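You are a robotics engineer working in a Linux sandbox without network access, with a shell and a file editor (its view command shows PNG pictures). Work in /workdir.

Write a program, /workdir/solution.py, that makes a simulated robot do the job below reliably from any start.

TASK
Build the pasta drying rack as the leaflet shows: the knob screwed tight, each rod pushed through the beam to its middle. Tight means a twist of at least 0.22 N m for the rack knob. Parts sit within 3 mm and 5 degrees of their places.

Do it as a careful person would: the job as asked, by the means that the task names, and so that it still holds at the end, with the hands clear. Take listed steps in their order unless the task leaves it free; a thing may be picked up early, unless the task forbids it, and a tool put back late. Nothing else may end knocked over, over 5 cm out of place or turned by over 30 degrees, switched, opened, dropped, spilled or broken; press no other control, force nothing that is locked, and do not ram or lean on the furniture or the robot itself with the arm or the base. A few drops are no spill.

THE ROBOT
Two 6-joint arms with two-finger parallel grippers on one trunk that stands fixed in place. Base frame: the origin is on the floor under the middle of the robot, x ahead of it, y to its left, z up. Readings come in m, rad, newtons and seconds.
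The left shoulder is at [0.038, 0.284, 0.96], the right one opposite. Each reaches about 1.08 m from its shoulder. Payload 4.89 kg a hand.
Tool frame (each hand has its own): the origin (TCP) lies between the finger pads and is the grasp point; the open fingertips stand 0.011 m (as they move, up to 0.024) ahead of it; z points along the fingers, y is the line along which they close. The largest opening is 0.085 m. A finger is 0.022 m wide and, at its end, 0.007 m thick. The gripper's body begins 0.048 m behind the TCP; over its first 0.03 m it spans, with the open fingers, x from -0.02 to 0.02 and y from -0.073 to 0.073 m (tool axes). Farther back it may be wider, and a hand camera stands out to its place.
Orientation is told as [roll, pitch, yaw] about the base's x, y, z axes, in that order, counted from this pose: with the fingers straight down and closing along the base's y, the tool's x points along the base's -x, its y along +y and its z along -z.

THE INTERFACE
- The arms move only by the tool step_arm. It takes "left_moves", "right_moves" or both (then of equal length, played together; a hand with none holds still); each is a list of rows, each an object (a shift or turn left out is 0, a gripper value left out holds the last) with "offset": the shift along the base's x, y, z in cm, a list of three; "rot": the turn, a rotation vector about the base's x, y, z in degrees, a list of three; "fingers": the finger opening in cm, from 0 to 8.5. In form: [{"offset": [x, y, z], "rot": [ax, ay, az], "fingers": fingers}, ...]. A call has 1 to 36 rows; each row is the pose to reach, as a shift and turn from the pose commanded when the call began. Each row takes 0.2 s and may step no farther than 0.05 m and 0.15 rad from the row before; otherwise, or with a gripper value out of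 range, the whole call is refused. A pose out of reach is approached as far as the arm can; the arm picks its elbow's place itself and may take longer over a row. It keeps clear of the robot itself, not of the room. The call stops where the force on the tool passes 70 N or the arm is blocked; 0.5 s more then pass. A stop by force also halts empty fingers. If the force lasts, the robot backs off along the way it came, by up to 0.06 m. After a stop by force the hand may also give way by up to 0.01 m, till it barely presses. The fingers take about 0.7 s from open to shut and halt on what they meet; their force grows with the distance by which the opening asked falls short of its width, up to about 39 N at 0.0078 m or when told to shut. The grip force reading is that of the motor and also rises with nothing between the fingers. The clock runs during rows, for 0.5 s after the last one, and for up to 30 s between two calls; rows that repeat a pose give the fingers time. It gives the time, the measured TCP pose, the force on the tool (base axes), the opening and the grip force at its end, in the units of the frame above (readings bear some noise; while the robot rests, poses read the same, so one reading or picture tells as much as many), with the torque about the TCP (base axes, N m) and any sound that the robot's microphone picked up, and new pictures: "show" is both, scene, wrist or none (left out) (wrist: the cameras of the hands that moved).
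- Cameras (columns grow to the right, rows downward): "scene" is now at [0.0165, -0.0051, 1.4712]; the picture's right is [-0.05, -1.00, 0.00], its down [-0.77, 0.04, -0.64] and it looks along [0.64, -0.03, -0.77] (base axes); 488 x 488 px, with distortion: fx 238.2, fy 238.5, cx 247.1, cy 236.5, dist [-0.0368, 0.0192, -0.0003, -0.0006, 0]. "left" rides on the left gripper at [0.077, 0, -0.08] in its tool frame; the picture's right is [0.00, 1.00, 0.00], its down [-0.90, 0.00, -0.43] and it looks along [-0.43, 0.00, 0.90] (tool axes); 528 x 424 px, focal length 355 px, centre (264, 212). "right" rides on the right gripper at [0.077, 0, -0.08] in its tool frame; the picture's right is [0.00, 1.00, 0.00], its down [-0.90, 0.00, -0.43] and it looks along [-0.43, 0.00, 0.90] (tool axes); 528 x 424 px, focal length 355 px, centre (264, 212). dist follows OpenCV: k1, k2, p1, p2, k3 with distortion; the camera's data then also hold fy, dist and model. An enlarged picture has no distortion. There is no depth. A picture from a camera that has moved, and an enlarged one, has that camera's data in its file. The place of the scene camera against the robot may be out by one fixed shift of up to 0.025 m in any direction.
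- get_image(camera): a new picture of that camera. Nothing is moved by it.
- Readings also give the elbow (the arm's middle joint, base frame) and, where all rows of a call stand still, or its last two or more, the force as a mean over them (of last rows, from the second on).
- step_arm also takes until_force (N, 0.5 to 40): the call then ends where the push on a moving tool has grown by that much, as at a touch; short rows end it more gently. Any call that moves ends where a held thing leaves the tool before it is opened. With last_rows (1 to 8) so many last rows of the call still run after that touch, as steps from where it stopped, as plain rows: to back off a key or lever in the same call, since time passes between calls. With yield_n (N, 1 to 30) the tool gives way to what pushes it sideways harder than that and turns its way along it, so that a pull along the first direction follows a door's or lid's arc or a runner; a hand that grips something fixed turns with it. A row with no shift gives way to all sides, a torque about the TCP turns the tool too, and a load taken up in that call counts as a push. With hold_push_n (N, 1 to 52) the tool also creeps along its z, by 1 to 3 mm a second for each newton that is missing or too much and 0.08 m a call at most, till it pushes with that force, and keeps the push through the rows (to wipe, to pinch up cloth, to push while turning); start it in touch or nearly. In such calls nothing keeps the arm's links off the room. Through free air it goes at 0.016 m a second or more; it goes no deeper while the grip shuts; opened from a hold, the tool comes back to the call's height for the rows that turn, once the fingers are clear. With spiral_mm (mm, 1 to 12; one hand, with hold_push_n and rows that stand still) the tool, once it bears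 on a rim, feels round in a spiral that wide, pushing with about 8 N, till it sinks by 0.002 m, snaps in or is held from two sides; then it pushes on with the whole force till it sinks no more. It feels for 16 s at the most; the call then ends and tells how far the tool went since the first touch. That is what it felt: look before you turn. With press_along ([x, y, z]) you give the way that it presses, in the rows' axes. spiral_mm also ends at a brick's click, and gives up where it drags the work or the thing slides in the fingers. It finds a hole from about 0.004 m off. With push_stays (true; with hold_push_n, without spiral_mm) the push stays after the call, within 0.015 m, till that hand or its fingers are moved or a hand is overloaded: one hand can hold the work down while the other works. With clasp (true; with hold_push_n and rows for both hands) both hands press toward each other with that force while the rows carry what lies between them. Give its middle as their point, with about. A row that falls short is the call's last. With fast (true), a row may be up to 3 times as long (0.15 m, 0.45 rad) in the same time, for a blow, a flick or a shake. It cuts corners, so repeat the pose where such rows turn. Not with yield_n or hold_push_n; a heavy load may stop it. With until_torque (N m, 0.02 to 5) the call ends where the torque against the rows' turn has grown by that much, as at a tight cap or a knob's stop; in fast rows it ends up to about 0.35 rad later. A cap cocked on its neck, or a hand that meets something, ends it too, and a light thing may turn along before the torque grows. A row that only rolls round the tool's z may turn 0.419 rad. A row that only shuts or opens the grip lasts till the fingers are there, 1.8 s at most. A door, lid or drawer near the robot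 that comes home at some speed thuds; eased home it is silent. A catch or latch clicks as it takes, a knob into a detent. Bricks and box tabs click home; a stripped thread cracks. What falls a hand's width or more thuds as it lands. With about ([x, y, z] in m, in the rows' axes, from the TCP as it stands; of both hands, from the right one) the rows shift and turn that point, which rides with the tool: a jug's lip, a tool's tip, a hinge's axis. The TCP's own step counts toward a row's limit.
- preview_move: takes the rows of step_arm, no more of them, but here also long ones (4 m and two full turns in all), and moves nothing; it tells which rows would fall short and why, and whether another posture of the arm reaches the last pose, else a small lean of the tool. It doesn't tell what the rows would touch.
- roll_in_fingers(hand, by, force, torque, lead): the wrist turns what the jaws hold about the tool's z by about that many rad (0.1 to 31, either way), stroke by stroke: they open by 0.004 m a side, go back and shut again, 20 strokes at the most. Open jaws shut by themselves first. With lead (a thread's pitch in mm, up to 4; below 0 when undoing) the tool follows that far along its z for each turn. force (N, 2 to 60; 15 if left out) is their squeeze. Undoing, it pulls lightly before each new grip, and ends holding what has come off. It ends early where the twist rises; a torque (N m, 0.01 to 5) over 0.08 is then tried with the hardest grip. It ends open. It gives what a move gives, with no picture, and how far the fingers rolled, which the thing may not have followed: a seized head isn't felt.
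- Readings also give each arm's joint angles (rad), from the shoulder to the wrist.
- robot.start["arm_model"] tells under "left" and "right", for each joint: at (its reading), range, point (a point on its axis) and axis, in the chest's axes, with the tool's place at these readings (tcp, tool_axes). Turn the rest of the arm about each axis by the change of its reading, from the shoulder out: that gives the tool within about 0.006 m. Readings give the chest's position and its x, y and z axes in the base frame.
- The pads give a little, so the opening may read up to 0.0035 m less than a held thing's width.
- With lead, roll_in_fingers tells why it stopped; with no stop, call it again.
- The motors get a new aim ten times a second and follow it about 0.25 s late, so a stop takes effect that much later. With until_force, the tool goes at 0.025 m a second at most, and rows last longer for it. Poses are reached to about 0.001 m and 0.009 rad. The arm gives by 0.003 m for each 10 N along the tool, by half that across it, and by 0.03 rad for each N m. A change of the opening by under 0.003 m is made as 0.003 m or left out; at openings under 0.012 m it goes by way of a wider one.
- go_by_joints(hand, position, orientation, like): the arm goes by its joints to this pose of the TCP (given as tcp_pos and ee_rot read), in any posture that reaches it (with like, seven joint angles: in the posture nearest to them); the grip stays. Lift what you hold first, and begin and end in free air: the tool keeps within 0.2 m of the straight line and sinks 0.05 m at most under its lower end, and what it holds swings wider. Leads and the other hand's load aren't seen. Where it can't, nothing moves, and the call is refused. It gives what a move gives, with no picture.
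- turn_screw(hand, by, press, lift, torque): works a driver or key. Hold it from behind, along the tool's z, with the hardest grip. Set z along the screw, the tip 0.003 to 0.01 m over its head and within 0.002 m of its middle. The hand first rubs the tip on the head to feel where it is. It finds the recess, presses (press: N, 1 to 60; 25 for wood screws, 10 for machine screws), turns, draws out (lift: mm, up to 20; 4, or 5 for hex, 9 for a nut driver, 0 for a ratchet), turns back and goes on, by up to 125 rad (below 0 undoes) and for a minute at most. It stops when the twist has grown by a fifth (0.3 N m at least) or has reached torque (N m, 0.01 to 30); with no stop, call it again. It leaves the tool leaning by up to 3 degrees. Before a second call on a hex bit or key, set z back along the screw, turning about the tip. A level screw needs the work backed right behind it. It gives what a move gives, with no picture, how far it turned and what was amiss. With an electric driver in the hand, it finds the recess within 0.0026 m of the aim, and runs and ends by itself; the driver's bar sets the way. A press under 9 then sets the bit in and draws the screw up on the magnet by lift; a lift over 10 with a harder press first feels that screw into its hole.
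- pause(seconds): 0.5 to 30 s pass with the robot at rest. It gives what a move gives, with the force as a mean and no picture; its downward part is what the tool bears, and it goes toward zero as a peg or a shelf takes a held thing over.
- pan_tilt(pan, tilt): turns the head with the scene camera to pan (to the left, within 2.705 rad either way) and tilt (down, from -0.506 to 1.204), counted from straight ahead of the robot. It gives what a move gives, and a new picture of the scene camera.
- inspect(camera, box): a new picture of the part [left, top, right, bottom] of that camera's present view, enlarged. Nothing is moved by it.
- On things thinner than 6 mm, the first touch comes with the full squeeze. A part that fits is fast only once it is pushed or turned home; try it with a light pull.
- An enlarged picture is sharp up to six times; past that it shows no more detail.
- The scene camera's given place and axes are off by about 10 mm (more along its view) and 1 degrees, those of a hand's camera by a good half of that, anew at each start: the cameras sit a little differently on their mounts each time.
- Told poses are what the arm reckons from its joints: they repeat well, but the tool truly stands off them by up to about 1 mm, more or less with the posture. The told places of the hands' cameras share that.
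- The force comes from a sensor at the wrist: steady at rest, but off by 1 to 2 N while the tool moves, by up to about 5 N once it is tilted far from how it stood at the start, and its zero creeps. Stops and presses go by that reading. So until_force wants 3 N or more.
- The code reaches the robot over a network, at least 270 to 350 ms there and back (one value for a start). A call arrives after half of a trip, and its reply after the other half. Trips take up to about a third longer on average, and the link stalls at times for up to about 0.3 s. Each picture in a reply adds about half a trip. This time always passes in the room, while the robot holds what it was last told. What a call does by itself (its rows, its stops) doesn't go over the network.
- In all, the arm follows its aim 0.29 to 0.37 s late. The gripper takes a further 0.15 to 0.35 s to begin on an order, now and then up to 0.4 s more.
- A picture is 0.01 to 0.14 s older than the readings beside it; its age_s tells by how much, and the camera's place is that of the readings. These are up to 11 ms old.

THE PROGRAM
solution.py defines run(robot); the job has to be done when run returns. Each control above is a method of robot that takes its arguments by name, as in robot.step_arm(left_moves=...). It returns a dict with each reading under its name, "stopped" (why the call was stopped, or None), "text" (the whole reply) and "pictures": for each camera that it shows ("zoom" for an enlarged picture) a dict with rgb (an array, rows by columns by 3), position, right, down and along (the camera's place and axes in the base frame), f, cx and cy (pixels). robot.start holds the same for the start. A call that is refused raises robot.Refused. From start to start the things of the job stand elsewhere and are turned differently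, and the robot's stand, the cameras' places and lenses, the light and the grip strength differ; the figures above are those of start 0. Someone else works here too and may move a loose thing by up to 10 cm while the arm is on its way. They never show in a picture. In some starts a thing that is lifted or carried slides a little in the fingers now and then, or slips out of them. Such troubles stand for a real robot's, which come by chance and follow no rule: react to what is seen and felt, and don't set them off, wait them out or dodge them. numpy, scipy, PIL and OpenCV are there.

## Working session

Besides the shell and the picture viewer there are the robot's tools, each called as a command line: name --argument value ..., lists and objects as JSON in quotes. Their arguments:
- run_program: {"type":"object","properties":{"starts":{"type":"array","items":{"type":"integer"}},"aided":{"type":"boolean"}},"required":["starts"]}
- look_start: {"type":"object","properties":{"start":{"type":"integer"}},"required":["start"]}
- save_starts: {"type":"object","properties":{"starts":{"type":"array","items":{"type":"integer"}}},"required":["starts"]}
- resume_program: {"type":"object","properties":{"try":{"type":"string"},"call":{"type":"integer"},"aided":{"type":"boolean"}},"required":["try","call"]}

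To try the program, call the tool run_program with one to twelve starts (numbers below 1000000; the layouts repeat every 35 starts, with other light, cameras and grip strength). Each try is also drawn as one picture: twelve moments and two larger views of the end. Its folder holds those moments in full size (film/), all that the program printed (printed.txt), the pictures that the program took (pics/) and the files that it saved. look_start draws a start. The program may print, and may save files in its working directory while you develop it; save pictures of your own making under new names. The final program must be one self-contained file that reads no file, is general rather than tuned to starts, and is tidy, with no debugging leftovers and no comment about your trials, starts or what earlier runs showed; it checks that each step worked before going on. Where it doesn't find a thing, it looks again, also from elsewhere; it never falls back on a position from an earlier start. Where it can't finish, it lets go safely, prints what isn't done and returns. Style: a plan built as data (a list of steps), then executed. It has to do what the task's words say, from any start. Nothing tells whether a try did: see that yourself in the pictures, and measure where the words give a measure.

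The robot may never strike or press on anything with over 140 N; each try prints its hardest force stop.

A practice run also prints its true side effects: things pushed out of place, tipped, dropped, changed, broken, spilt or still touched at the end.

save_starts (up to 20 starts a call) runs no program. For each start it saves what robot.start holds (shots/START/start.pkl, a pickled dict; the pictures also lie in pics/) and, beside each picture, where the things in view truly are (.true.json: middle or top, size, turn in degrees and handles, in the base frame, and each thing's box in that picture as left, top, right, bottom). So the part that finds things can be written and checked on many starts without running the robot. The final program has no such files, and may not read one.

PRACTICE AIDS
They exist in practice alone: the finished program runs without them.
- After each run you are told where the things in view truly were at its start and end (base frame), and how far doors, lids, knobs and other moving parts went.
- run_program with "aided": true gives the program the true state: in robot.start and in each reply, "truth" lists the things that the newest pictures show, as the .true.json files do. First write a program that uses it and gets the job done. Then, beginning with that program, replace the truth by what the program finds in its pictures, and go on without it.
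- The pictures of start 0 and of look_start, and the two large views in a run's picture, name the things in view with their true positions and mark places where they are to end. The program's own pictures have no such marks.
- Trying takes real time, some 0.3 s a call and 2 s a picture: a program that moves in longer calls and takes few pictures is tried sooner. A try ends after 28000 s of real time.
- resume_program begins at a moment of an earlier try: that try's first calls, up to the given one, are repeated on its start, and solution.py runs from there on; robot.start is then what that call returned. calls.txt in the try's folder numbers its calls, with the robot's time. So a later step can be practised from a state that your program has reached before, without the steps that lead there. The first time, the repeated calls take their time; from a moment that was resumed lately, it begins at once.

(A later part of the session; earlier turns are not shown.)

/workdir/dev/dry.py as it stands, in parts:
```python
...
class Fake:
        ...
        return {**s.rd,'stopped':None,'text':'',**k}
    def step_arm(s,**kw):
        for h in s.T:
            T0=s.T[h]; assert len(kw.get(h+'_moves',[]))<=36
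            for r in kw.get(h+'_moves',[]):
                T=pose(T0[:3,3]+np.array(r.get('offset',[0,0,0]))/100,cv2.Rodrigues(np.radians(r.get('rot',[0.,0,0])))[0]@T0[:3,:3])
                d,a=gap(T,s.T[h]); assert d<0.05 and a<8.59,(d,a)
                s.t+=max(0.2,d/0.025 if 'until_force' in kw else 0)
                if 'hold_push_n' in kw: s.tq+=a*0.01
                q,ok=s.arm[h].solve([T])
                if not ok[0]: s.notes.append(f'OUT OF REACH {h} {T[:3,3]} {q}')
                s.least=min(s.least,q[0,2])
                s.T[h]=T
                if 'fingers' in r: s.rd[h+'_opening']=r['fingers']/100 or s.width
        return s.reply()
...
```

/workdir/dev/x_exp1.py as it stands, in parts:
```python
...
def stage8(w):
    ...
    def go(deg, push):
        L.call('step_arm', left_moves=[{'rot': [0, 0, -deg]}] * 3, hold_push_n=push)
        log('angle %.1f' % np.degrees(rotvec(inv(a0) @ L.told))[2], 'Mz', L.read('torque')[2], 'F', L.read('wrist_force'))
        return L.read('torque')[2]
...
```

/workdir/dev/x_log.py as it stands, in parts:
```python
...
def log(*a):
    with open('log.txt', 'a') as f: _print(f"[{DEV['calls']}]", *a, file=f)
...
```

View /workdir/runs/018_start0/film.png

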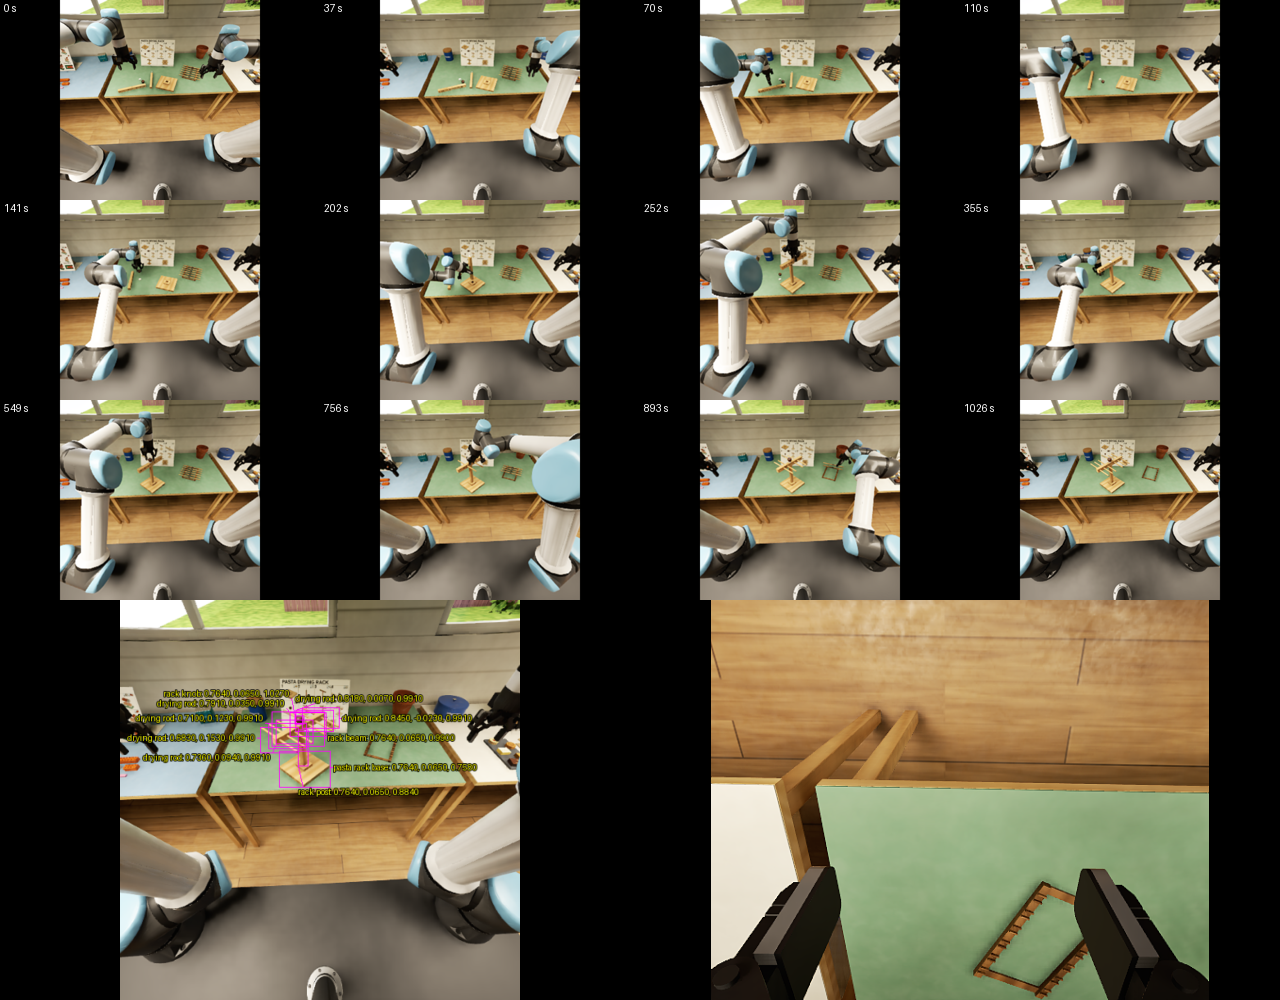

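```bash
cd /workdir && awk -F'[][]' '$2>=175 && $2<=275' runs/018_start0/log.txt | sed 's/step_arm //; s/right_moves/R/; s/left_moves/L/' | cut -c1-230 | grep -v TRUE | head -130
```

```text
[175]   fit f175_030_regard_knob S 0.90 W 0.88 86 moved mm [-0. -0.  0.] deg [-0.   0.1 -0. ] 
[176]     L=3 t 372.0 at [0.7593 0.0608 1.0559] F [-0.9 -0.2 -0.3] M [ 0.02 -0.11  0.04] o 0.0336 39.2 
[177]     L=7 until_force=5 t 373.9 at [0.7591 0.0607 1.0494] F [-0.3 -0.4  1.3] M [ 0.02 -0.02  0.  ] o 0.0336 38.4 stopped in row 5 (left hand): the force on the tool changed by as much as was asked; the commanded pose now li
[178]     roll_in_fingers hand=left by=25 lead=1.0 force=15 torque=0.08 t 444.0 at [0.7594 0.0615 1.0469] F [-0.8  0.  -0.3] M [-0.02 -0.11 -0.01] o 0.0493 0.0  fingers rolled: 18.326 strokes: 7
[179]     roll_in_fingers hand=left by=25 lead=1.0 force=15 torque=0.08 t 512.4 at [0.7584 0.0617 1.0455] F [ 0.  -0.3  0. ] M [0.04 0.   0.  ] o 0.0493 0.1  fingers rolled: 15.708 strokes: 6
[180]     roll_in_fingers hand=left by=25 lead=1.0 force=15 torque=0.08 t 549.1 at [0.7581 0.0614 1.0446] F [-0.3 -0.5 -0.1] M [ 0.06 -0.03 -0.01] o 0.0504 0.2 the twist at the wrist rose to the torque asked for fingers rolled: 3.
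[181]     L=1 t 550.6 at [0.7581 0.0614 1.0446] F [-0.1 -0.4  0. ] M [ 0.06 -0.01  0.  ] o 0.0552 0.1 
[182]     L=4 t 552.3 at [0.7591 0.0615 1.1045] F [ 0.1 -0.5 -0.9] M [ 0.07  0.01 -0.03] o 0.0552 0.0 
[182] STEP tighten the knob t 552.3
[183]     L=4 t 554.1 at [0.7722 0.1089 1.0783] F [ 0.  -1.1 -0.2] M [ 0.15  0.01 -0.01] o 0.0851 0.0 
[184]     L=4 t 555.8 at [0.7721 0.1089 1.078 ] F [ 0.3 -1.1 -0.3] M [0.15 0.03 0.  ] o 0.0851 0.0 
[186]     L=8 t 558.9 at [0.7467 0.0126 1.0781] F [ 0.1 -0.1 -0.4] M [0.01 0.02 0.  ] o 0.0851 0.1 
[187]   fit f187_031_sight_knob S 0.95 W 0.94 236 moved mm [-0.3 -0.4  0.3] deg [-0.1  0.1  0. ] at [0.7592 0.0612 1.0148] -14.8
[188]     L=3 t 560.9 at [0.7593 0.0604 1.0784] F [ 0.3 -0.9 -0.8] M [ 0.14  0.05 -0.02] o 0.0851 0.0 
[189]     L=1 t 562.7 at [0.7594 0.0606 1.0784] F [ 0.1 -0.6 -0.4] M [0.09 0.01 0.  ] o 0.0504 0.2 
[190]     L=4 until_force=6 t 565.4 at [0.759  0.0601 1.0439] F [ 0.1 -0.4  0. ] M [0.05 0.02 0.  ] o 0.0504 0.0 
[191]     L=1 t 567.8 at [0.759  0.0601 1.0439] F [ 0.1 -0.6  0.2] M [ 0.1  -0.02  0.01] o 0.0336 38.2 
[192]     L=3 hold_push_n=15 t 569.4 at [0.759  0.06   1.0438] F [-0.4 -0.3 15. ] M [0.12 0.08 0.01] o 0.0336 38.5 
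[193]     L=3 hold_push_n=15 t 571.0 at [0.759  0.0599 1.0438] F [-0.3 -0.1 14.4] M [0.09 0.09 0.  ] o 0.0336 38.6 
[194]     L=3 hold_push_n=15 t 572.5 at [0.7588 0.06   1.0438] F [ 0.4 -0.2 16.5] M [ 0.12 -0.02  0.17] o 0.0336 38.4 
[195]     L=3 hold_push_n=15 t 574.0 at [0.7592 0.0599 1.0437] F [-0.4 -0.4 16.1] M [0.15 0.03 0.23] o 0.0333 38.2 
[196]     L=3 hold_push_n=15 t 575.6 at [0.7592 0.0598 1.0436] F [-0.3 -0.3 15. ] M [0.02 0.04 0.24] o 0.0333 39.0 
[197]     L=3 hold_push_n=15 t 577.2 at [0.7591 0.0599 1.0435] F [-0.3  0.  16.2] M [0.08 0.08 0.29] o 0.0333 38.5 
[198]     L=3 hold_push_n=15 t 578.7 at [0.7587 0.0599 1.0434] F [ 0.7  0.4 16.2] M [0.01 0.01 0.3 ] o 0.0333 39.1 
[199]     L=3 hold_push_n=15 t 580.3 at [0.7592 0.0597 1.0434] F [-0.1 -0.3 13.8] M [0.02 0.07 0.33] o 0.0333 38.7 
[200]     L=3 hold_push_n=15 t 581.9 at [0.7589 0.0603 1.0433] F [ 0.6 -0.6 13.9] M [ 0.1  -0.02  0.34] o 0.0333 39.0 
[201]     L=3 hold_push_n=1 t 583.4 at [0.7588 0.0598 1.0433] F [ 0.2 -0.4  2.5] M [ 0.09  0.03 -0.01] o 0.0333 38.9 
[202]     L=1 t 585.0 at [0.7589 0.06   1.0424] F [ 0.3 -0.7  0. ] M [0.1  0.06 0.  ] o 0.0501 0.1 
[203]     L=3 t 586.6 at [0.7589 0.06   1.1028] F [ 0.3 -0.6 -0.7] M [ 0.08  0.06 -0.01] o 0.0501 0.1 
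[203] STEP push the first inner rod to its middle t 586.6
[203] take rod right cost 1.4 opening 0.028 spin mm [0. 0. 0.] deg [0. 0. 0.] goal False
[204]     L=23 t 592.3 at [0.5    0.5491 1.0989] F [ 0.5 -0.4 -0.5] M [0.06 0.05 0.01] o 0.0851 0.0 
[205]     R=15 t 596.2 at [ 0.805  -0.4284  0.8449] F [-1.2 -1.6  0.5] M [ 0.22 -0.12 -0.02] o 0.0848 0.1 
[206]   fit f206_032_locate_rod S 0.98 W 0.97 198 moved mm [ 0.6 -0.5  0.1] deg [ 0.   0.1 -0.1] at [ 0.8416 -0.3525  0.7566] 64.6
[207]     R=3 t 599.0 at [ 0.8139 -0.4102  0.8045] F [-0.9 -1.5  1. ] M [ 0.17 -0.1   0.01] o 0.028 0.1 
[208]     R=4 until_force=6 t 601.8 at [ 0.8203 -0.3965  0.7726] F [-1.  -1.7  0.8] M [ 0.21 -0.09  0.01] o 0.028 0.1 
[209]     R=1 t 603.5 at [ 0.8203 -0.3966  0.7726] F [-1.  -1.4  0.9] M [ 0.16 -0.1   0.  ] o 0.0101 39.1 
[210]     R=5 t 605.4 at [ 0.8199 -0.3966  0.8327] F [-0.6 -1.6  0. ] M [ 0.21 -0.07  0.01] o 0.0101 38.0 
[211]     R=22 t 610.8 at [ 0.7254 -0.0299  1.1195] F [-0.5 -1.6  0.6] M [ 0.22 -0.02  0.02] o 0.0101 39.1 
[212]   fit f212_033_regard_rod S 0.93 W 0.91 179 moved mm [-0.5  0.  -0.3] deg [0.  0.2 0. ] 
[212]   fit f212_034_find_beam_beam S 0.99 W 0.99 388 moved mm [ 2.2 -1.8 -1.5] deg [ 0.3 -0.2 -1.2] at [0.7598 0.0587 0.975 ] -46.0
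[213]     R=7 t 613.7 at [ 0.6365 -0.1148  1.0668] F [-0.2 -1.6  0.5] M [0.21 0.02 0.05] o 0.0101 38.7 
[214]     R=4 t 615.5 at [ 0.6368 -0.1156  0.9972] F [-0.6 -1.5  0.8] M [ 0.17 -0.02  0.04] o 0.0101 39.2 
[215]     R=3 t 617.0 at [ 0.6491 -0.1036  0.9976] F [-1.1 -1.7  0.4] M [ 0.2  -0.12  0.02] o 0.0101 38.8 
[216]   fit f216_035_regard_rod S 0.94 W 0.96 263 moved mm [ 0.1 -0.  -0.2] deg [0.  0.1 0. ] 
[216]   fit f216_036_find_beam_beam S 1.00 W 1.00 31 moved mm [-0.1 -0.  -0.4] deg [-0.  0. -0.] at [0.7598 0.0588 0.9747] -46.0
[217]     R=1 t 618.8 at [ 0.6491 -0.1036  1.006 ] F [-1.  -1.7  0. ] M [ 0.25 -0.12  0.02] o 0.0101 38.8 
[218]     R=3 t 620.4 at [ 0.6535 -0.0996  1.006 ] F [-0.6 -1.6  0.3] M [ 0.21 -0.04  0.05] o 0.0101 39.5 
[219]     R=3 t 622.0 at [ 0.6535 -0.0996  1.0069] F [-0.7 -1.5  0.1] M [ 0.2  -0.06  0.03] o 0.0101 39.0 
[220]     R=3 t 623.5 at [ 0.6535 -0.0996  1.0068] F [-0.5 -1.7  0.2] M [ 0.23 -0.02  0.04] o 0.0101 39.2 
[221]     R=3 t 625.0 at [ 0.6545 -0.0987  1.0069] F [-0.8 -1.8  0.1] M [ 0.24 -0.06  0.04] o 0.0101 38.3 
[222]     pause seconds=0.5 t 626.3 at [ 0.6545 -0.0987  1.0069] F [-0.74 -1.6   0.2 ] M [ 0.19 -0.07  0.02] o 0.0101 38.3 
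[223]     R=4 until_force=3 t 628.0 at [ 0.6613 -0.0915  1.0066] F [-1.1 -1.7  0. ] M [ 0.25 -0.13  0.02] o 0.0101 38.8 
[224]     pause seconds=0.5 t 629.4 at [ 0.6614 -0.0916  1.0066] F [-0.91 -1.87  0.37] M [ 0.22 -0.09  0.03] o 0.0101 38.7 
[225]     R=26 until_force=4 t 635.5 at [ 0.7359 -0.02    1.0073] F [-0.8 -1.8  0.5] M [ 0.25 -0.08  0.03] o 0.0101 38.3 
[226]     R=8 until_force=4 t 638.1 at [ 0.7531 -0.0036  1.0075] F [-0.7 -1.8  0.3] M [ 0.23 -0.06  0.04] o 0.0101 39.6 
[226] let go rod mm [ 1.  -0.3  0.5] deg [-0.1  0.2  0.2]
[227]     R=1 t 639.6 at [ 0.753  -0.0037  1.0076] F [-0.8 -1.9  0.6] M [ 0.26 -0.07  0.05] o 0.0277 0.1 
[228]     R=3 t 641.2 at [ 0.7345 -0.0215  1.0616] F [-0.5 -1.6  0. ] M [ 0.25 -0.05  0.03] o 0.0277 0.2 
[229]     R=4 t 643.5 at [ 0.7232 -0.0317  1.1182] F [-0.7 -1.5  0.2] M [ 0.21 -0.07  0.04] o 0.0848 0.2 
[230]   fit f230_037_find_beam_beam S 1.00 W 1.00 414 moved mm [0.4 0.1 0.2] deg [-0.   0.   0.8] at [0.7601 0.0585 0.9749] -45.2
[230]   fit f230_038_rod_offsets_rod S 0.95 W 0.94 148 moved mm [ 0.2 -0.1 -0.1] deg [ 0.   0.3 -0.6] at [0.7884 0.0302 0.9918] 44.2
[230] STEP push the second inner rod to its middle t 643.5
[230] take rod right cost 1.4 opening 0.028 spin mm [0. 0. 0.] deg [0. 0. 0.] goal False
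[231]     R=18 t 648.7 at [ 0.8418 -0.4451  0.8455] F [-1.  -1.2  0.5] M [ 0.17 -0.1  -0.04] o 0.0848 0.0 
[232]   fit f232_039_locate_rod S 1.00 W 0.99 198 moved mm [1.  0.5 0.2] deg [ 0.   0.1 -0. ] at [ 0.8774 -0.3692  0.7567] 64.6
[233]     R=3 t 651.5 at [ 0.85   -0.4265  0.8046] F [-0.8 -1.4  0.6] M [ 0.18 -0.09  0.01] o 0.0277 0.0 
[234]     R=4 until_force=6 t 654.2 at [ 0.8557 -0.4132  0.7723] F [-0.6 -1.5  0.4] M [ 0.22 -0.06  0.03] o 0.0277 0.0 
[235]     R=1 t 656.0 at [ 0.8556 -0.4133  0.7723] F [-0.8 -1.6  0.6] M [ 0.24 -0.09  0.03] o 0.0101 38.4 
[236]     R=6 t 658.1 at [ 0.8559 -0.4133  0.8326] F [-0.7 -1.7  0. ] M [ 0.24 -0.07  0.  ] o 0.0101 38.3 
[237]     R=23 t 663.8 at [0.6673 0.024  1.1168] F [-0.6 -1.4  0.6] M [ 0.19 -0.02  0.05] o 0.0101 39.2 
[238]   fit f238_040_regard_rod S 0.89 W 0.88 179 moved mm [ 0.1  0.  -0.4] deg [-0.   0.2 -0. ] 
[238]   fit f238_041_find_beam_beam S 1.00 W 1.00 348 moved mm [-0.  -0.3  0.3] deg [ 0.1  0.  -0. ] at [0.7599 0.0583 0.9752] -45.2
[239]     R=7 t 666.8 at [ 0.5831 -0.06    1.0661] F [-0.5 -1.2  0.2] M [ 0.18 -0.02  0.04] o 0.0101 38.3 
[240]     R=4 t 668.5 at [ 0.5831 -0.06    0.9978] F [-0.7 -1.8  0.7] M [ 0.22 -0.04  0.05] o 0.0101 38.6 
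[241]     R=3 t 670.1 at [ 0.5952 -0.048   0.998 ] F [-0.6 -1.7  0.4] M [ 0.23 -0.04  0.06] o 0.0101 39.1 
[242]   fit f242_042_regard_rod S 0.92 W 0.95 263 moved mm [ 0.1 -0.  -0.2] deg [0. 0. 0.] 
[242]   fit f242_043_find_beam_beam S 1.00 W 1.00 22 moved mm [-0.1  0.  -0.1] deg [ 0. -0. -0.] at [0.7598 0.0584 0.9751] -45.2
[243]     R=1 t 671.8 at [ 0.5951 -0.0483  1.0061] F [-0.9 -1.8  0.5] M [ 0.23 -0.07  0.03] o 0.0101 39.0 
[244]     R=3 t 673.3 at [ 0.6002 -0.0434  1.006 ] F [-1.2 -2.1  0.4] M [ 0.26 -0.11  0.03] o 0.0101 39.2 
[245]     R=3 t 675.0 at [ 0.5988 -0.0443  1.005 ] F [-0.7 -1.5  0.5] M [ 0.19 -0.05  0.03] o 0.0101 38.6 
[246]     R=3 t 676.6 at [ 0.5988 -0.0443  1.005 ] F [-0.7 -1.6  0.2] M [ 0.22 -0.06  0.03] o 0.0101 38.7 
[247]     R=3 t 678.2 at [ 0.5988 -0.0443  1.005 ] F [-0.9 -1.4  0.4] M [ 0.2  -0.07  0.02] o 0.0101 39.3 
[248]     pause seconds=0.5 t 679.5 at [ 0.5988 -0.0443  1.005 ] F [-0.84 -1.56  0.24] M [ 0.22 -0.07  0.03] o 0.0101 38.9 
[249]     R=4 until_force=3 t 681.3 at [ 0.6063 -0.0365  1.005 ] F [-1.  -2.   0.3] M [ 0.26 -0.1   0.03] o 0.0101 38.6 
[250]     pause seconds=0.5 t 682.7 at [ 0.6063 -0.0367  1.005 ] F [-0.96 -2.13  0.41] M [ 0.23 -0.1   0.02] o 0.0101 38.4 
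[251]     R=26 until_force=4 t 686.1 at [ 0.6363 -0.0069  1.0057] F [-0.9 -1.6  0.3] M [ 0.21 -0.07  0.03] o 0.0101 38.8 stopped in row 13 (right hand): the force on the tool changed by as much as was asked; the commanded pose now
[252]     R=10 t 689.1 at [ 0.5832 -0.0599  1.0053] F [-0.6 -1.3  0.5] M [ 0.17 -0.04  0.03] o 0.0101 38.7 
[253]     R=22 t 695.1 at [0.6675 0.0238 1.1157] F [-0.7 -1.9  0.1] M [ 0.27 -0.05  0.05] o 0.0101 39.3 
[254]   fit f254_044_regard_rod S 0.91 W 0.91 178 moved mm [-0.1  0.   0.2] deg [-0.   0.1 -0. ] 
[254]   fit f254_045_find_beam_beam S 0.99 W 0.99 345 moved mm [-0.4  3.8  0.1] deg [ 0.1 -0.  -0.2] at [0.7623 0.0614 0.9752] -45.4
[255]     R=7 t 698.0 at [ 0.5854 -0.0567  1.0656] F [-0.4 -1.4  0.7] M [0.18 0.   0.05] o 0.0101 38.7 
[256]     R=4 t 699.7 at [ 0.5852 -0.0564  0.9965] F [-0.8 -1.9  0.5] M [ 0.25 -0.09  0.06] o 0.0101 39.0 
[257]     R=3 t 701.2 at [ 0.5968 -0.0445  0.9966] F [-0.8 -1.8  0.3] M [ 0.24 -0.06  0.04] o 0.0101 38.4 
[258]   fit f258_046_regard_rod S 0.93 W 0.95 263 moved mm [ 0.1 -0.  -0.3] deg [0.  0.1 0. ] 
[258]   fit f258_047_find_beam_beam S 1.00 W 1.00 29 moved mm [ 0.2  0.  -0.2] deg [ 0. -0.  0.] at [0.7624 0.0613 0.975 ] -45.4
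[259]     R=1 t 703.0 at [ 0.5976 -0.0448  1.005 ] F [-0.7 -1.6  0.1] M [ 0.23 -0.07  0.02] o 0.0101 38.8 
[260]     R=3 t 704.6 at [ 0.6019 -0.0402  1.0054] F [-1.1 -1.6  0.2] M [ 0.22 -0.15  0.01] o 0.0101 38.6 
[261]     R=3 t 706.1 at [ 0.602  -0.0403  1.0054] F [-1.  -2.   0.1] M [ 0.26 -0.13  0.03] o 0.0101 38.9 
[262]     R=3 t 707.6 at [ 0.6021 -0.0412  1.0056] F [-1.  -1.7 -0.1] M [ 0.25 -0.13  0.03] o 0.0101 38.7 
[263]     R=3 t 709.2 at [ 0.6021 -0.0412  1.0056] F [-0.7 -2.   0.2] M [ 0.26 -0.09  0.05] o 0.0101 38.5 
[264]     pause seconds=0.5 t 710.5 at [ 0.6021 -0.0412  1.0055] F [-0.85 -1.86  0.1 ] M [ 0.26 -0.12  0.05] o 0.0101 38.4 
[265]     R=4 until_force=3 t 712.3 at [ 0.6083 -0.0345  1.0055] F [-1.  -2.1  0.5] M [ 0.27 -0.11  0.06] o 0.0101 38.7 
[266]     pause seconds=0.5 t 713.6 at [ 0.6083 -0.0346  1.0055] F [-0.95 -2.    0.31] M [ 0.25 -0.13  0.04] o 0.0101 39.3 
[267]     R=26 until_force=4 t 716.7 at [ 0.6329 -0.0093  1.0058] F [-0.7 -1.9  0.4] M [ 0.25 -0.05  0.06] o 0.0101 38.3 stopped in row 11 (right hand): the force on the tool changed by as much as was asked; the commanded pose now
[268]     R=9 t 719.5 at [ 0.5855 -0.0569  1.0058] F [-0.3 -1.5  0.1] M [ 0.22 -0.01  0.06] o 0.0101 38.8 
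[269]     R=22 t 725.4 at [0.6706 0.0271 1.1163] F [-1.  -1.9  0.2] M [ 0.26 -0.12  0.04] o 0.0101 39.1 
[270]   fit f270_048_regard_rod S 0.89 W 0.92 179 moved mm [-0.1  0.   0.3] deg [-0.  -0.1 -0. ] 
[270]   fit f270_049_find_beam_beam S 0.99 W 0.99 343 moved mm [-0.4  2.5  0.3] deg [ 0.   0.  -0.8] at [0.7639 0.0633 0.9753] -46.2
[271]     R=7 t 728.3 at [ 0.5843 -0.0525  1.0655] F [-0.7 -1.7  0.2] M [ 0.23 -0.06  0.05] o 0.0101 38.8 
[272]     R=4 t 730.0 at [ 0.5847 -0.0522  0.9966] F [-0.9 -2.1  0.6] M [ 0.26 -0.08  0.05] o 0.0101 39.3 
[273]     R=3 t 731.6 at [ 0.597  -0.0402  0.9966] F [-1.  -2.1  0.4] M [ 0.28 -0.1   0.06] o 0.0101 38.5 
[274]   fit f274_050_regard_rod S 0.92 W 0.97 263 moved mm [ 0.1 -0.  -0.3] deg [0.  0.1 0. ] 
[274]   fit f274_051_find_beam_beam S 0.97 W 0.94 30 moved mm [-0.2  0.  -0.3] deg [ 0. -0. -0.] at [0.7638 0.0635 0.9751] -46.2
[275]     R=1 t 733.3 at [ 0.5969 -0.0402  1.0053] F [-0.8 -1.7  0.1] M [ 0.24 -0.08  0.02] o 0.0101 38.3 
```

```bash
cd /workdir && for s in 0 10; do echo == $s; grep -E "R=26|R=8 until|R=7 until|R=4 until_force=3|let go rod|STEP push|STEP check|rod_offsets|PRINT" runs/018_start$s/log.txt | sed 's/step_arm //; s/right_moves/R/; s/left_moves/L/' | cut -c1-170 | head -0; sed 's/step_arm //; s/right_moves/R/; s/left_moves/L/' runs/018_start$s/log.txt | grep -E "R=26 until|R=4 until_force=3 .*stopped|let go rod|STEP push|STEP check|rod_offsets|PRINT" | sed 's/(right hand).*//; s/ M \[.*\] o/ o/' | cut -c1-130; done
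```

```text
== 0
[134] PRINT put the spacer ring on the stud: the fingers missed the spacer ring
[203] STEP push the first inner rod to its middle t 586.6
[225]     R=26 until_force=4 t 635.5 at [ 0.7359 -0.02    1.0073] F [-0.8 -1.8  0.5] o 0.0101 38.3 
[226] let go rod mm [ 1.  -0.3  0.5] deg [-0.1  0.2  0.2]
[230]   fit f230_038_rod_offsets_rod S 0.95 W 0.94 148 moved mm [ 0.2 -0.1 -0.1] deg [ 0.   0.3 -0.6] at [0.7884 0.0302 0.9918] 44
[230] STEP push the second inner rod to its middle t 643.5
[251]     R=26 until_force=4 t 686.1 at [ 0.6363 -0.0069  1.0057] F [-0.9 -1.6  0.3] o 0.0101 38.8 stopped in row 13 
[267]     R=26 until_force=4 t 716.7 at [ 0.6329 -0.0093  1.0058] F [-0.7 -1.9  0.4] o 0.0101 38.3 stopped in row 11 
[283]     R=26 until_force=4 t 750.3 at [0.683  0.0422 1.0068] F [-1.2 -2.2  1.1] o 0.0101 38.7 
[284] let go rod mm [-0.2  0.4  0.3] deg [-0.2  0.2  0. ]
[288]   fit f288_053_rod_offsets_rod S 0.99 W 0.98 162 moved mm [-0.3  0.2 -0.3] deg [0.  0.5 0. ] at [0.7356 0.0923 0.9918] 43.8
[288] STEP push the first middle rod to its middle t 757.7
[309]     R=26 until_force=4 t 801.7 at [ 0.7671 -0.0446  1.0067] F [-1.4 -2.1  1. ] o 0.0101 38.9 
[310] let go rod mm [-0.4 -1.   0.5] deg [-0.3 -0.   0.1]
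[314]   fit f314_060_rod_offsets_rod S 0.97 W 0.97 162 moved mm [-8.6  0.5 -0.1] deg [-0.   0.1 -0.2] at [0.8139 0.0008 0.9913] 44
[323]   fit f323_062_rod_offsets_rod S 0.96 W 0.96 150 moved mm [ 0.4  0.1 -0.1] deg [-0.   0.2  0.1] at [0.8208 0.0067 0.9916] 44
[323] STEP push the second middle rod to its middle t 826.4
[341]     R=26 until_force=4 t 867.4 at [0.6565 0.0701 1.0066] F [-0.9 -1.8  0.3] o 0.0101 38.7 
[342] let go rod mm [ 0.1 -0.4  0.5] deg [ 0.3 -0.1  0.1]
[346]   fit f346_069_rod_offsets_rod S 0.94 W 0.95 162 moved mm [-0.4 -0.4 -0.2] deg [-0.   0.2  0.7] at [0.7093 0.1216 0.9912] 44
[346] STEP push the first outer rod to its middle t 875.6
[368]     R=26 until_force=4 t 922.5 at [ 0.7945 -0.0721  1.0069] F [-1.2 -2.3  0.7] o 0.0101 39.4 
[369] let go rod mm [0.2 0.1 0.4] deg [-0.1 -0.1 -0.3]
[373]   fit f373_076_rod_offsets_rod S 0.99 W 0.98 162 moved mm [-5.3  0.2 -0.2] deg [-0.   0.2 -1.1] at [ 0.8438 -0.0265  0.9915]
[382]   fit f382_078_rod_offsets_rod S 0.99 W 0.98 162 moved mm [-1.3 -0.2 -0.2] deg [-0.   0.2  0. ] at [ 0.8478 -0.0234  0.991 ]
[382] STEP push the second outer rod to its middle t 946.3
[404]     R=26 until_force=4 t 993.7 at [0.628  0.0997 1.0077] F [-0.5 -2.1  0.2] o 0.0101 38.9 
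[405] let go rod mm [-0.4  0.2  0.7] deg [-0.1  0.1 -0.2]
[409]   fit f409_085_rod_offsets_rod S 0.94 W 0.96 162 moved mm [-2.4 -0.3 -0.1] deg [-0.   0.2  0.7] at [0.6813 0.1498 0.9915] 43
[418]   fit f418_087_rod_offsets_rod S 0.94 W 0.95 150 moved mm [ 0.5 -0.4 -0.1] deg [-0.   0.2  0.2] at [0.6838 0.1518 0.9913] 43
[418] STEP check all rods t 1017.0
[420]   fit f420_089_rod_offsets_rod S 0.96 W 0.96 164 moved mm [-0.8  0.1 -0.2] deg [-0.   0.3 -1.8] at [0.7909 0.0334 0.9916] 41
[420]   fit f420_090_rod_offsets_rod S 0.96 W 0.96 165 moved mm [-0.7  0.1 -0.2] deg [ 0.   0.3 -0.6] at [0.7364 0.0919 0.9917] 42
[420]   fit f420_091_rod_offsets_rod S 0.93 W 0.87 165 moved mm [-0.3  0.1 -0.2] deg [ 0.   0.3 -0.4] at [0.8186 0.0045 0.9916] 42
[420]   fit f420_092_rod_offsets_rod S 0.98 W 0.98 156 moved mm [-0.  -0.1 -0.2] deg [-0.   0.3  0.3] at [0.7097 0.1214 0.9916] 43
[420]   fit f420_093_rod_offsets_rod S 0.91 W 0.87 165 moved mm [-1.3 -0.2 -0.1] deg [-0.   0.3 -0.2] at [ 0.8454 -0.0257  0.9918]
[420]   fit f420_094_rod_offsets_rod S 0.97 W 0.95 151 moved mm [ 0.9 -0.2 -0.2] deg [0.  0.4 0.1] at [0.6832 0.1512 0.9916] 43.2
[421] PRINT The rack is built.
== 10
[59] PRINT set the base on the site: the base isn't where it lay
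[215] STEP push the first inner rod to its middle t 611.8
[237]     R=26 until_force=4 t 661.8 at [0.7645 0.0314 1.0074] F [-0.6 -2.4 -0.5] o 0.0101 42.0 
[238] let go rod mm [-0.9 -0.1  0.3] deg [ 0.1  0.3 -0.1]
[242]   fit f242_038_rod_offsets_rod S 0.89 W 0.77 136 moved mm [-0.7  0.1 -0.3] deg [ 0.   0.4 -0.6] at [0.826 0.072 0.991] 33.2
[242] STEP push the second inner rod to its middle t 669.1
[264]     R=26 until_force=4 t 714.5 at [0.6809 0.072  1.0063] F [-0.3 -2.   0.7] o 0.0101 41.8 stopped in row 16 
[280]     R=26 until_force=4 t 745.8 at [0.6673 0.0713 1.0056] F [-0.2 -1.8 -0.2] o 0.0101 42.5 stopped in row 9 
[296]     R=26 until_force=4 t 776.9 at [0.6814 0.0826 1.0071] F [-0.3 -1.8 -0.6] o 0.0101 41.9 stopped in row 13 
[312]     R=26 until_force=4 t 807.5 at [0.6776 0.0887 1.0055] F [-0.6 -1.7 -0.8] o 0.0101 41.8 stopped in row 9 
[313] PRINT push the second inner rod to its middle: the rod doesn't go into its hole
[319] let go rod mm [-170.6 -347.5 -233.7] deg [ 0.7  0.9 60.1]
[328] STEP push the second inner rod to its middle t 842.7
[351]     R=26 until_force=4 t 894.0 at [0.6912 0.1004 1.0068] F [-0.4 -2.2 -1.5] o 0.0101 41.8 stopped in row 12 
[367]     R=26 until_force=4 t 928.5 at [0.7498 0.1325 1.0079] F [-1.  -2.1 -0.8] o 0.0101 41.4 
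[368] let go rod mm [-0.1  0.   0.2] deg [ 0.1  0.2 -0. ]
[372]   fit f372_067_rod_offsets_rod S 0.92 W 0.85 141 moved mm [-0.2  0.  -0.1] deg [-0.   0.4  0.2] at [0.8162 0.1662 0.9913] 26
[372] STEP push the first middle rod to its middle t 935.7
[393]     R=26 until_force=4 t 981.4 at [0.8026 0.0259 1.0083] F [-1.  -2.7 -0.2] o 0.0101 41.3 
[394] let go rod mm [-0.4  0.4  1.1] deg [-0.1  0.5 -0. ]
[398]   fit f398_074_rod_offsets_rod S 0.89 W 0.80 142 moved mm [-3.3  0.1 -0.2] deg [ 0.   0.4 -1.3] at [0.8689 0.058  0.9909] 26
[407]   fit f407_076_rod_offsets_rod S 0.90 W 0.80 140 moved mm [-0.5  0.2 -0.3] deg [ 0.   0.5 -0.1] at [0.8713 0.0596 0.9908] 28
[407] STEP push the second middle rod to its middle t 1005.6
[429]     R=26 until_force=4 t 1051.3 at [0.6817 0.1383 1.0077] F [-0.6 -1.9 -0.1] o 0.0101 42.1 stopped in row 14 
[446]     R=26 until_force=4 t 1086.8 at [0.7357 0.172  1.0082] F [-1.3 -2.  -0.3] o 0.0101 42.3 
[447] let go rod mm [-0.1 -0.2  1. ] deg [-0.1  0.3  0.1]
[451]   fit f451_087_rod_offsets_rod S 0.94 W 0.89 142 moved mm [-0.9 -0.3 -0.2] deg [-0.   0.2  0.7] at [0.8027 0.2055 0.9906] 26
[451] STEP push the first outer rod to its middle t 1094.1
[472]     R=26 until_force=4 t 1139.8 at [ 0.823  -0.0054  1.0068] F [-1.2 -2.5  0.2] o 0.0101 41.8 
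[473] let go rod mm [0.4 0.2 0.4] deg [ 0.   0.2 -0.3]
[477]   fit f477_094_rod_offsets_rod S 0.94 W 0.92 145 moved mm [-1.5  0.2 -0.3] deg [ 0.   0.5 -1.4] at [0.8904 0.026  0.9908] 25
[477] STEP push the second outer rod to its middle t 1147.2
[499]     R=26 until_force=4 t 1195.9 at [0.7175 0.2073 1.0063] F [-2.  -2.1  1.3] o 0.0101 41.9 
[516]     R=26 until_force=4 t 1232.0 at [0.7224 0.213  1.0071] F [-0.8 -2.7 -0.1] o 0.0101 41.7 
[517] let go rod mm [-0.2 -0.3  0.6] deg [0.  0.  0.2]
[521]   fit f521_105_rod_offsets_rod S 0.95 W 0.93 140 moved mm [-3.4 -0.3 -0.1] deg [-0.   0.1  1.3] at [0.7886 0.2448 0.9907] 25
[530]   fit f530_107_rod_offsets_rod S 0.92 W 0.88 140 moved mm [-0.5 -0.3 -0.1] deg [-0.   0.2  0.3] at [0.7916 0.2462 0.9907] 24
[530] STEP check all rods t 1255.0
[532]   fit f532_109_rod_offsets_rod S 0.94 W 0.90 163 moved mm [-1.5  0.3 -0.3] deg [-0.   0.3  0.2] at [0.8543 0.0996 0.9906] 23
[532]   fit f532_110_rod_offsets_rod S 0.96 W 0.95 165 moved mm [-1.9 -0.2 -0.2] deg [-0.   0.2  0.6] at [0.822  0.1723 0.9907] 24
[532]   fit f532_111_rod_offsets_rod S 0.89 W 0.85 165 moved mm [-0.9  0.2 -0.3] deg [-0.   0.3  0.2] at [0.871  0.0631 0.9906] 23
[532]   fit f532_112_rod_offsets_rod S 0.94 W 0.87 165 moved mm [-2.1 -0.1 -0.3] deg [-0.   0.3  0.9] at [0.8058 0.209  0.9906] 24
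[532]   fit f532_113_rod_offsets_rod S 0.90 W 0.91 165 moved mm [-1.1  0.2 -0.3] deg [-0.   0.3  0.3] at [0.8868 0.0264 0.9906] 23
[532]   fit f532_114_rod_offsets_rod S 0.98 W 0.91 166 moved mm [-0.1 -0.1 -0.2] deg [-0.   0.4  0.5] at [0.7915 0.2464 0.9907] 24
[534]   fit f534_116_rod_offsets_rod S 0.98 W 0.97 123 moved mm [-2.8 -0.4 -0. ] deg [0.  0.1 0.9] at [0.8056 0.2088 0.9907] 24.6
[543]   fit f543_118_rod_offsets_rod S 0.93 W 0.89 163 moved mm [-1.4  0.2 -0.3] deg [-0.   0.4  0.2] at [0.8544 0.0995 0.9909] 23
[543]   fit f543_119_rod_offsets_rod S 0.94 W 0.90 165 moved mm [-1.9 -0.3 -0.2] deg [-0.   0.2  0.7] at [0.8222 0.1722 0.9909] 24
[543]   fit f543_120_rod_offsets_rod S 0.90 W 0.87 165 moved mm [-0.9  0.1 -0.2] deg [-0.   0.4  0.2] at [0.871 0.063 0.991] 23.8
[543]   fit f543_121_rod_offsets_rod S 0.96 W 0.91 152 moved mm [ 0.6  0.3 -0. ] deg [ 0.   0.4 -0.1] at [0.8082 0.2104 0.9911] 23
[543]   fit f543_122_rod_offsets_rod S 0.90 W 0.90 165 moved mm [-1.1  0.2 -0.3] deg [-0.   0.4  0.3] at [0.8868 0.0263 0.991 ] 23
[543]   fit f543_123_rod_offsets_rod S 0.97 W 0.90 166 moved mm [-0.1 -0.1 -0.2] deg [-0.   0.3  0.5] at [0.7917 0.2464 0.9909] 24
[545] PRINT The rack is built.
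```

```bash
cd /workdir && cat > dev/lg.sh <<'EOF'
# lg.sh run_start from to [all]
f=/workdir/runs/$1/log.txt
awk -F'[][]' -v a=$2 -v b=$3 '$2>=a && $2<=b' $f | sed 's/step_arm //; s/right_moves/R/; s/left_moves/L/; s/(\(right\|left\) hand).*//; s/  */ /g' | if [ -z "$4" ]; then grep -v '^\[[0-9]*\] \(L=\|R=\|pause\)' ; else sed 's/ M \[[^]]*\] o/ o/'; fi | cut -c1-${W:-170}
EOF
sh dev/lg.sh 018_start1 66 92 all; echo ...; sh dev/lg.sh 018_start1 141 163 all
```

```text
[66] L=3 until_force=6 t 159.3 at [0.8616 0.4212 0.7762] F [ 0. -0.4 0. ] o 0.0337 36.4 
[66] TRUE rack knob [0.862, 0.421, 0.761] -83.0 0
[67] L=8 until_force=4 t 161.5 at [0.8615 0.4213 0.7688] F [ 0.4 -0.1 0.7] o 0.0337 36.8 stopped in row 7 
[67] TRUE rack knob [0.862, 0.421, 0.754] -83.0 0
[68] L=1 t 163.1 at [0.8615 0.4213 0.7688] F [ 0.5 -0.2 0.1] o 0.0504 0.1 
[69] L=3 t 164.7 at [0.8614 0.4212 0.8287] F [ 0.4 -0.3 -0.5] o 0.0504 0.1 
[69] take spacer ring left cost 1.1 opening 0.04 spin mm [0. 0. 0.] deg [0. 0. 0.] goal mm [770. 420. 738.7] deg [0. 0. 0.]
[70] L=9 t 167.8 at [0.7626 0.2292 0.843 ] F [ 0.4 0.1 -0.2] o 0.0851 0.0 
[71] fit f071_008_locate_spacer S 0.99 W 0.98 80 moved mm [ 0.5 -1.2 1. ] deg [0. 0. 0.] at [0.7621 0.227 0.7397] 0.0
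[72] L=3 t 170.6 at [0.7632 0.228 0.7994] F [ 0.2 -0.2 -0.2] o 0.04 0.0 
[73] L=4 until_force=6 t 173.4 at [0.7632 0.2282 0.7644] F [ 0.7 -0.3 -0.2] o 0.04 0.0 
[74] L=1 t 175.2 at [0.7631 0.2281 0.7645] F [ 0.6 -0.2 -0.1] o 0.0248 37.3 
[75] L=6 t 177.3 at [0.763 0.2283 0.8245] F [ 0.4 -0.1 -0.7] o 0.0248 37.1 
[75] TRUE spacer ring [0.763, 0.228, 0.805] -43.0 0
[76] L=13 t 179.2 at [0.8164 0.3562 0.9114] F [ 0.5 -0.8 0.6] o 0.0 29.4 stopped in row 6 
[76] TRUE spacer ring [0.804, 0.289, 0.744] -35.0 0
[76] PRINT clear the site: the spacer ring slipped out of the fingers
[76] STEP free the hands t 179.2
[76] STEP find the parts t 179.2
[77] L=16 t 183.5 at [0.5005 0.5512 1.0992] F [ 0.7 -0.5 -0.1] o 0.0851 0.0 
[78] R=14 t 187.3 at [ 0.7596 -0.33 1.1399] F [ 0.5 -0.7 -0.1] o 0.0851 0.0 
[80] R=14 t 191.7 at [ 0.5 -0.5507 1.1005] F [ 0.1 -1.2 0. ] o 0.0851 0.0 
[81] L=14 t 195.4 at [0.7607 0.3314 1.1398] F [ 0.6 0. -0.2] o 0.0851 0.2 
[83] L=12 t 199.3 at [0.7204 0.0315 1.1398] F [ 0.5 0. -0.1] o 0.0851 0.0 
[84] stock top 0.7387 missing [] base [ 0.904 -0.127 0.739] 7; rod rest [ 0.898 -0.405 0.739] 112; beam [0.859 0.331 0.739] 0; post [ 0.711 -0.297 0.751] 90; rod [ 0.919 
[84] STEP choose a site for the rack t 199.3
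[84] STEP clear the site t 199.3
[84] STEP set the base on the site t 199.3
[84] take base right cost 0.7 opening 0.085 spin mm [0. 0. 0.] deg [0. 0. 0.] goal mm [805. 105. 738.7] deg [ 0. 0. 35.]
[85] L=23 t 209.4 at [0.5012 0.5508 1.1003] F [ 0.3 -0.5 0.1] o 0.0851 0.0 
[86] R=25 t 215.4 at [ 0.8791 -0.1302 0.8583] F [ 0.1 0.2 -0.2] o 0.0851 0.0 
[87] fit f087_009_locate_base S 0.94 W 0.96 285 moved mm [-0.2 -0.7 0.3] deg [ 0. 0. -0.] at [ 0.9036 -0.1273 0.7389] 7.4
[88] R=3 t 217.6 at [ 0.8908 -0.1295 0.8147] F [ 0.6 -0.6 0. ] o 0.0851 0.1 
[89] R=4 until_force=6 t 220.4 at [ 0.8997 -0.1285 0.7799] F [ 0.8 -1.1 -0.2] o 0.0851 0.2 
[90] R=1 t 222.8 at [ 0.8995 -0.1284 0.7802] F [-1.3 0.5 0.6] o 0.0641 37.0 
[91] R=6 t 225.0 at [ 0.8999 -0.1288 0.8406] F [ 0.3 -0.4 -6.4] o 0.0641 36.4 
[91] TRUE pasta rack base [0.904, -0.128, 0.818] 7.0 0
[92] R=10 t 228.0 at [0.8019 0.1019 0.8298] F [ 0.5 -0.2 -5.8] o 0.0641 36.4 
[92] TRUE pasta rack base [0.805, 0.104, 0.807] 35.0 0
...
[141] L=3 t 329.2 at [0.8068 0.1058 1.0659] F [ 0.6 0. -0.6] o 0.0536 0.1 
[141] STEP put the spacer ring on the stud t 329.2
[141] take spacer ring left cost 0.8 opening 0.04 spin mm [0. 0. 0.] deg [ 0. 0. -30.] goal False
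[142] L=20 t 334.3 at [0.7808 0.3039 0.8413] F [ 0.6 -0.6 0.7] o 0.0851 0.0 
[143] fit f143_021_locate_spacer S 0.94 W 0.93 85 moved mm [ 0.4 -1.7 0.8] deg [0. 0. 0.] at [0.803 0.2873 0.7394] 0.0
[144] L=3 t 337.1 at [0.7909 0.2965 0.7992] F [ 0.4 -0.6 0.7] o 0.04 0.0 
[145] L=4 until_force=6 t 339.9 at [0.7989 0.2914 0.7657] F [ 0.1 -0.6 0.8] o 0.04 0.1 
[146] L=1 t 341.4 at [0.799 0.2915 0.7659] F [ 0.3 -0.7 3.1] o 0.0245 37.0 
[147] L=6 t 343.6 at [0.7985 0.2913 0.8253] F [ 0.4 -0.7 0.2] o 0.0245 37.3 
[147] TRUE spacer ring [0.803, 0.289, 0.804] -35.0 0
[148] L=17 t 348.0 at [0.82 0.154 1.0683] F [ 0.7 -0.6 0.6] o 0.0239 37.1 
[148] TRUE spacer ring [0.824, 0.152, 1.05] -26.0 2
[149] fit f149_022_regard_spacer S 0.48 W 0.37 72 moved mm [ 2.1 -0.3 -10.1] deg [ 0.1 5.5 -0. ] 
[149] PRINT put the spacer ring on the stud: the spacer ring isn't to be seen in the fingers
[149] STEP free the hands t 348.0
[150] L=1 t 350.0 at [0.82 0.1541 1.0684] F [ 0.6 -0.8 0.6] o 0.0239 36.6 
[151] L=14 t 353.9 at [0.7987 0.2917 0.8167] F [ 0.4 -0.7 0.5] o 0.0239 37.1 
[151] TRUE spacer ring [0.802, 0.289, 0.798] -30.0 2
[152] fit f152_023_regard_spacer S 0.64 W 0.65 74 moved mm [ 0.2 -0. -5.4] deg [-0. 1.8 0. ] 
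[153] L=3 until_force=6 t 357.6 at [0.7998 0.2904 0.7692] F [ 0.1 -0.8 1. ] o 0.0239 37.4 
[153] TRUE spacer ring [0.804, 0.288, 0.751] -30.0 0
[154] L=8 until_force=4 t 359.4 at [0.7997 0.2902 0.7662] F [ 0.4 -0.6 1.7] o 0.0239 36.8 stopped in row 5 
[154] TRUE spacer ring [0.804, 0.288, 0.748] -30.0 0
[154] PRINT free the hands: something lies where the spacer ring is to go
[154] STEP free the hands t 359.4
[155] L=1 t 360.6 at [0.7997 0.2902 0.7662] F [ 0. -0.5 1.1] o 0.0239 37.2 
[156] L=6 t 362.8 at [0.7994 0.2908 0.8105] F [ 0.4 -0.9 0. ] o 0.0239 36.5 
[156] TRUE spacer ring [0.804, 0.289, 0.793] -30.0 0
[157] L=7 t 365.3 at [0.8855 0.3309 0.81 ] F [ 0.2 -1.5 0.5] o 0.0239 36.6 
[157] TRUE spacer ring [0.89, 0.331, 0.792] 0.0 0
[158] fit f158_024_regard_spacer S 0.72 W 0.68 74 moved mm [ 0.1 -0. -0.2] deg [ 0. -0.1 -0. ] 
[159] L=3 until_force=6 t 368.8 at [0.8866 0.331 0.7681] F [ 0.4 -1.2 0.6] o 0.0239 36.5 
[159] TRUE spacer ring [0.891, 0.331, 0.75] 0.0 0
[160] L=8 until_force=4 t 370.3 at [0.8865 0.3312 0.7662] F [ 0.8 -1.4 1.3] o 0.0239 36.7 stopped in row 4 
[160] TRUE spacer ring [0.891, 0.331, 0.748] 0.0 0
[160] PRINT free the hands: something lies where the spacer ring is to go
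[160] STEP free the hands t 370.3
[161] L=1 t 371.5 at [0.8865 0.3312 0.7662] F [ 0.4 -1.5 0.8] o 0.0239 36.7 
[162] L=6 t 373.7 at [0.8865 0.3312 0.8099] F [ 0.7 -1.4 0.2] o 0.0239 36.5 
[162] TRUE spacer ring [0.891, 0.331, 0.792] 0.0 0
[162] PRINT free the hands: the left arm doesn't reach there
[162] STEP free the hands t 373.7
[163] L=1 t 375.0 at [0.8864 0.3312 0.8099] F [ 0.8 -1.5 0.3] o 0.0239 36.5 
[163] PRINT free the hands: the left arm doesn't reach there
[163] STEP free the hands t 375.0
```

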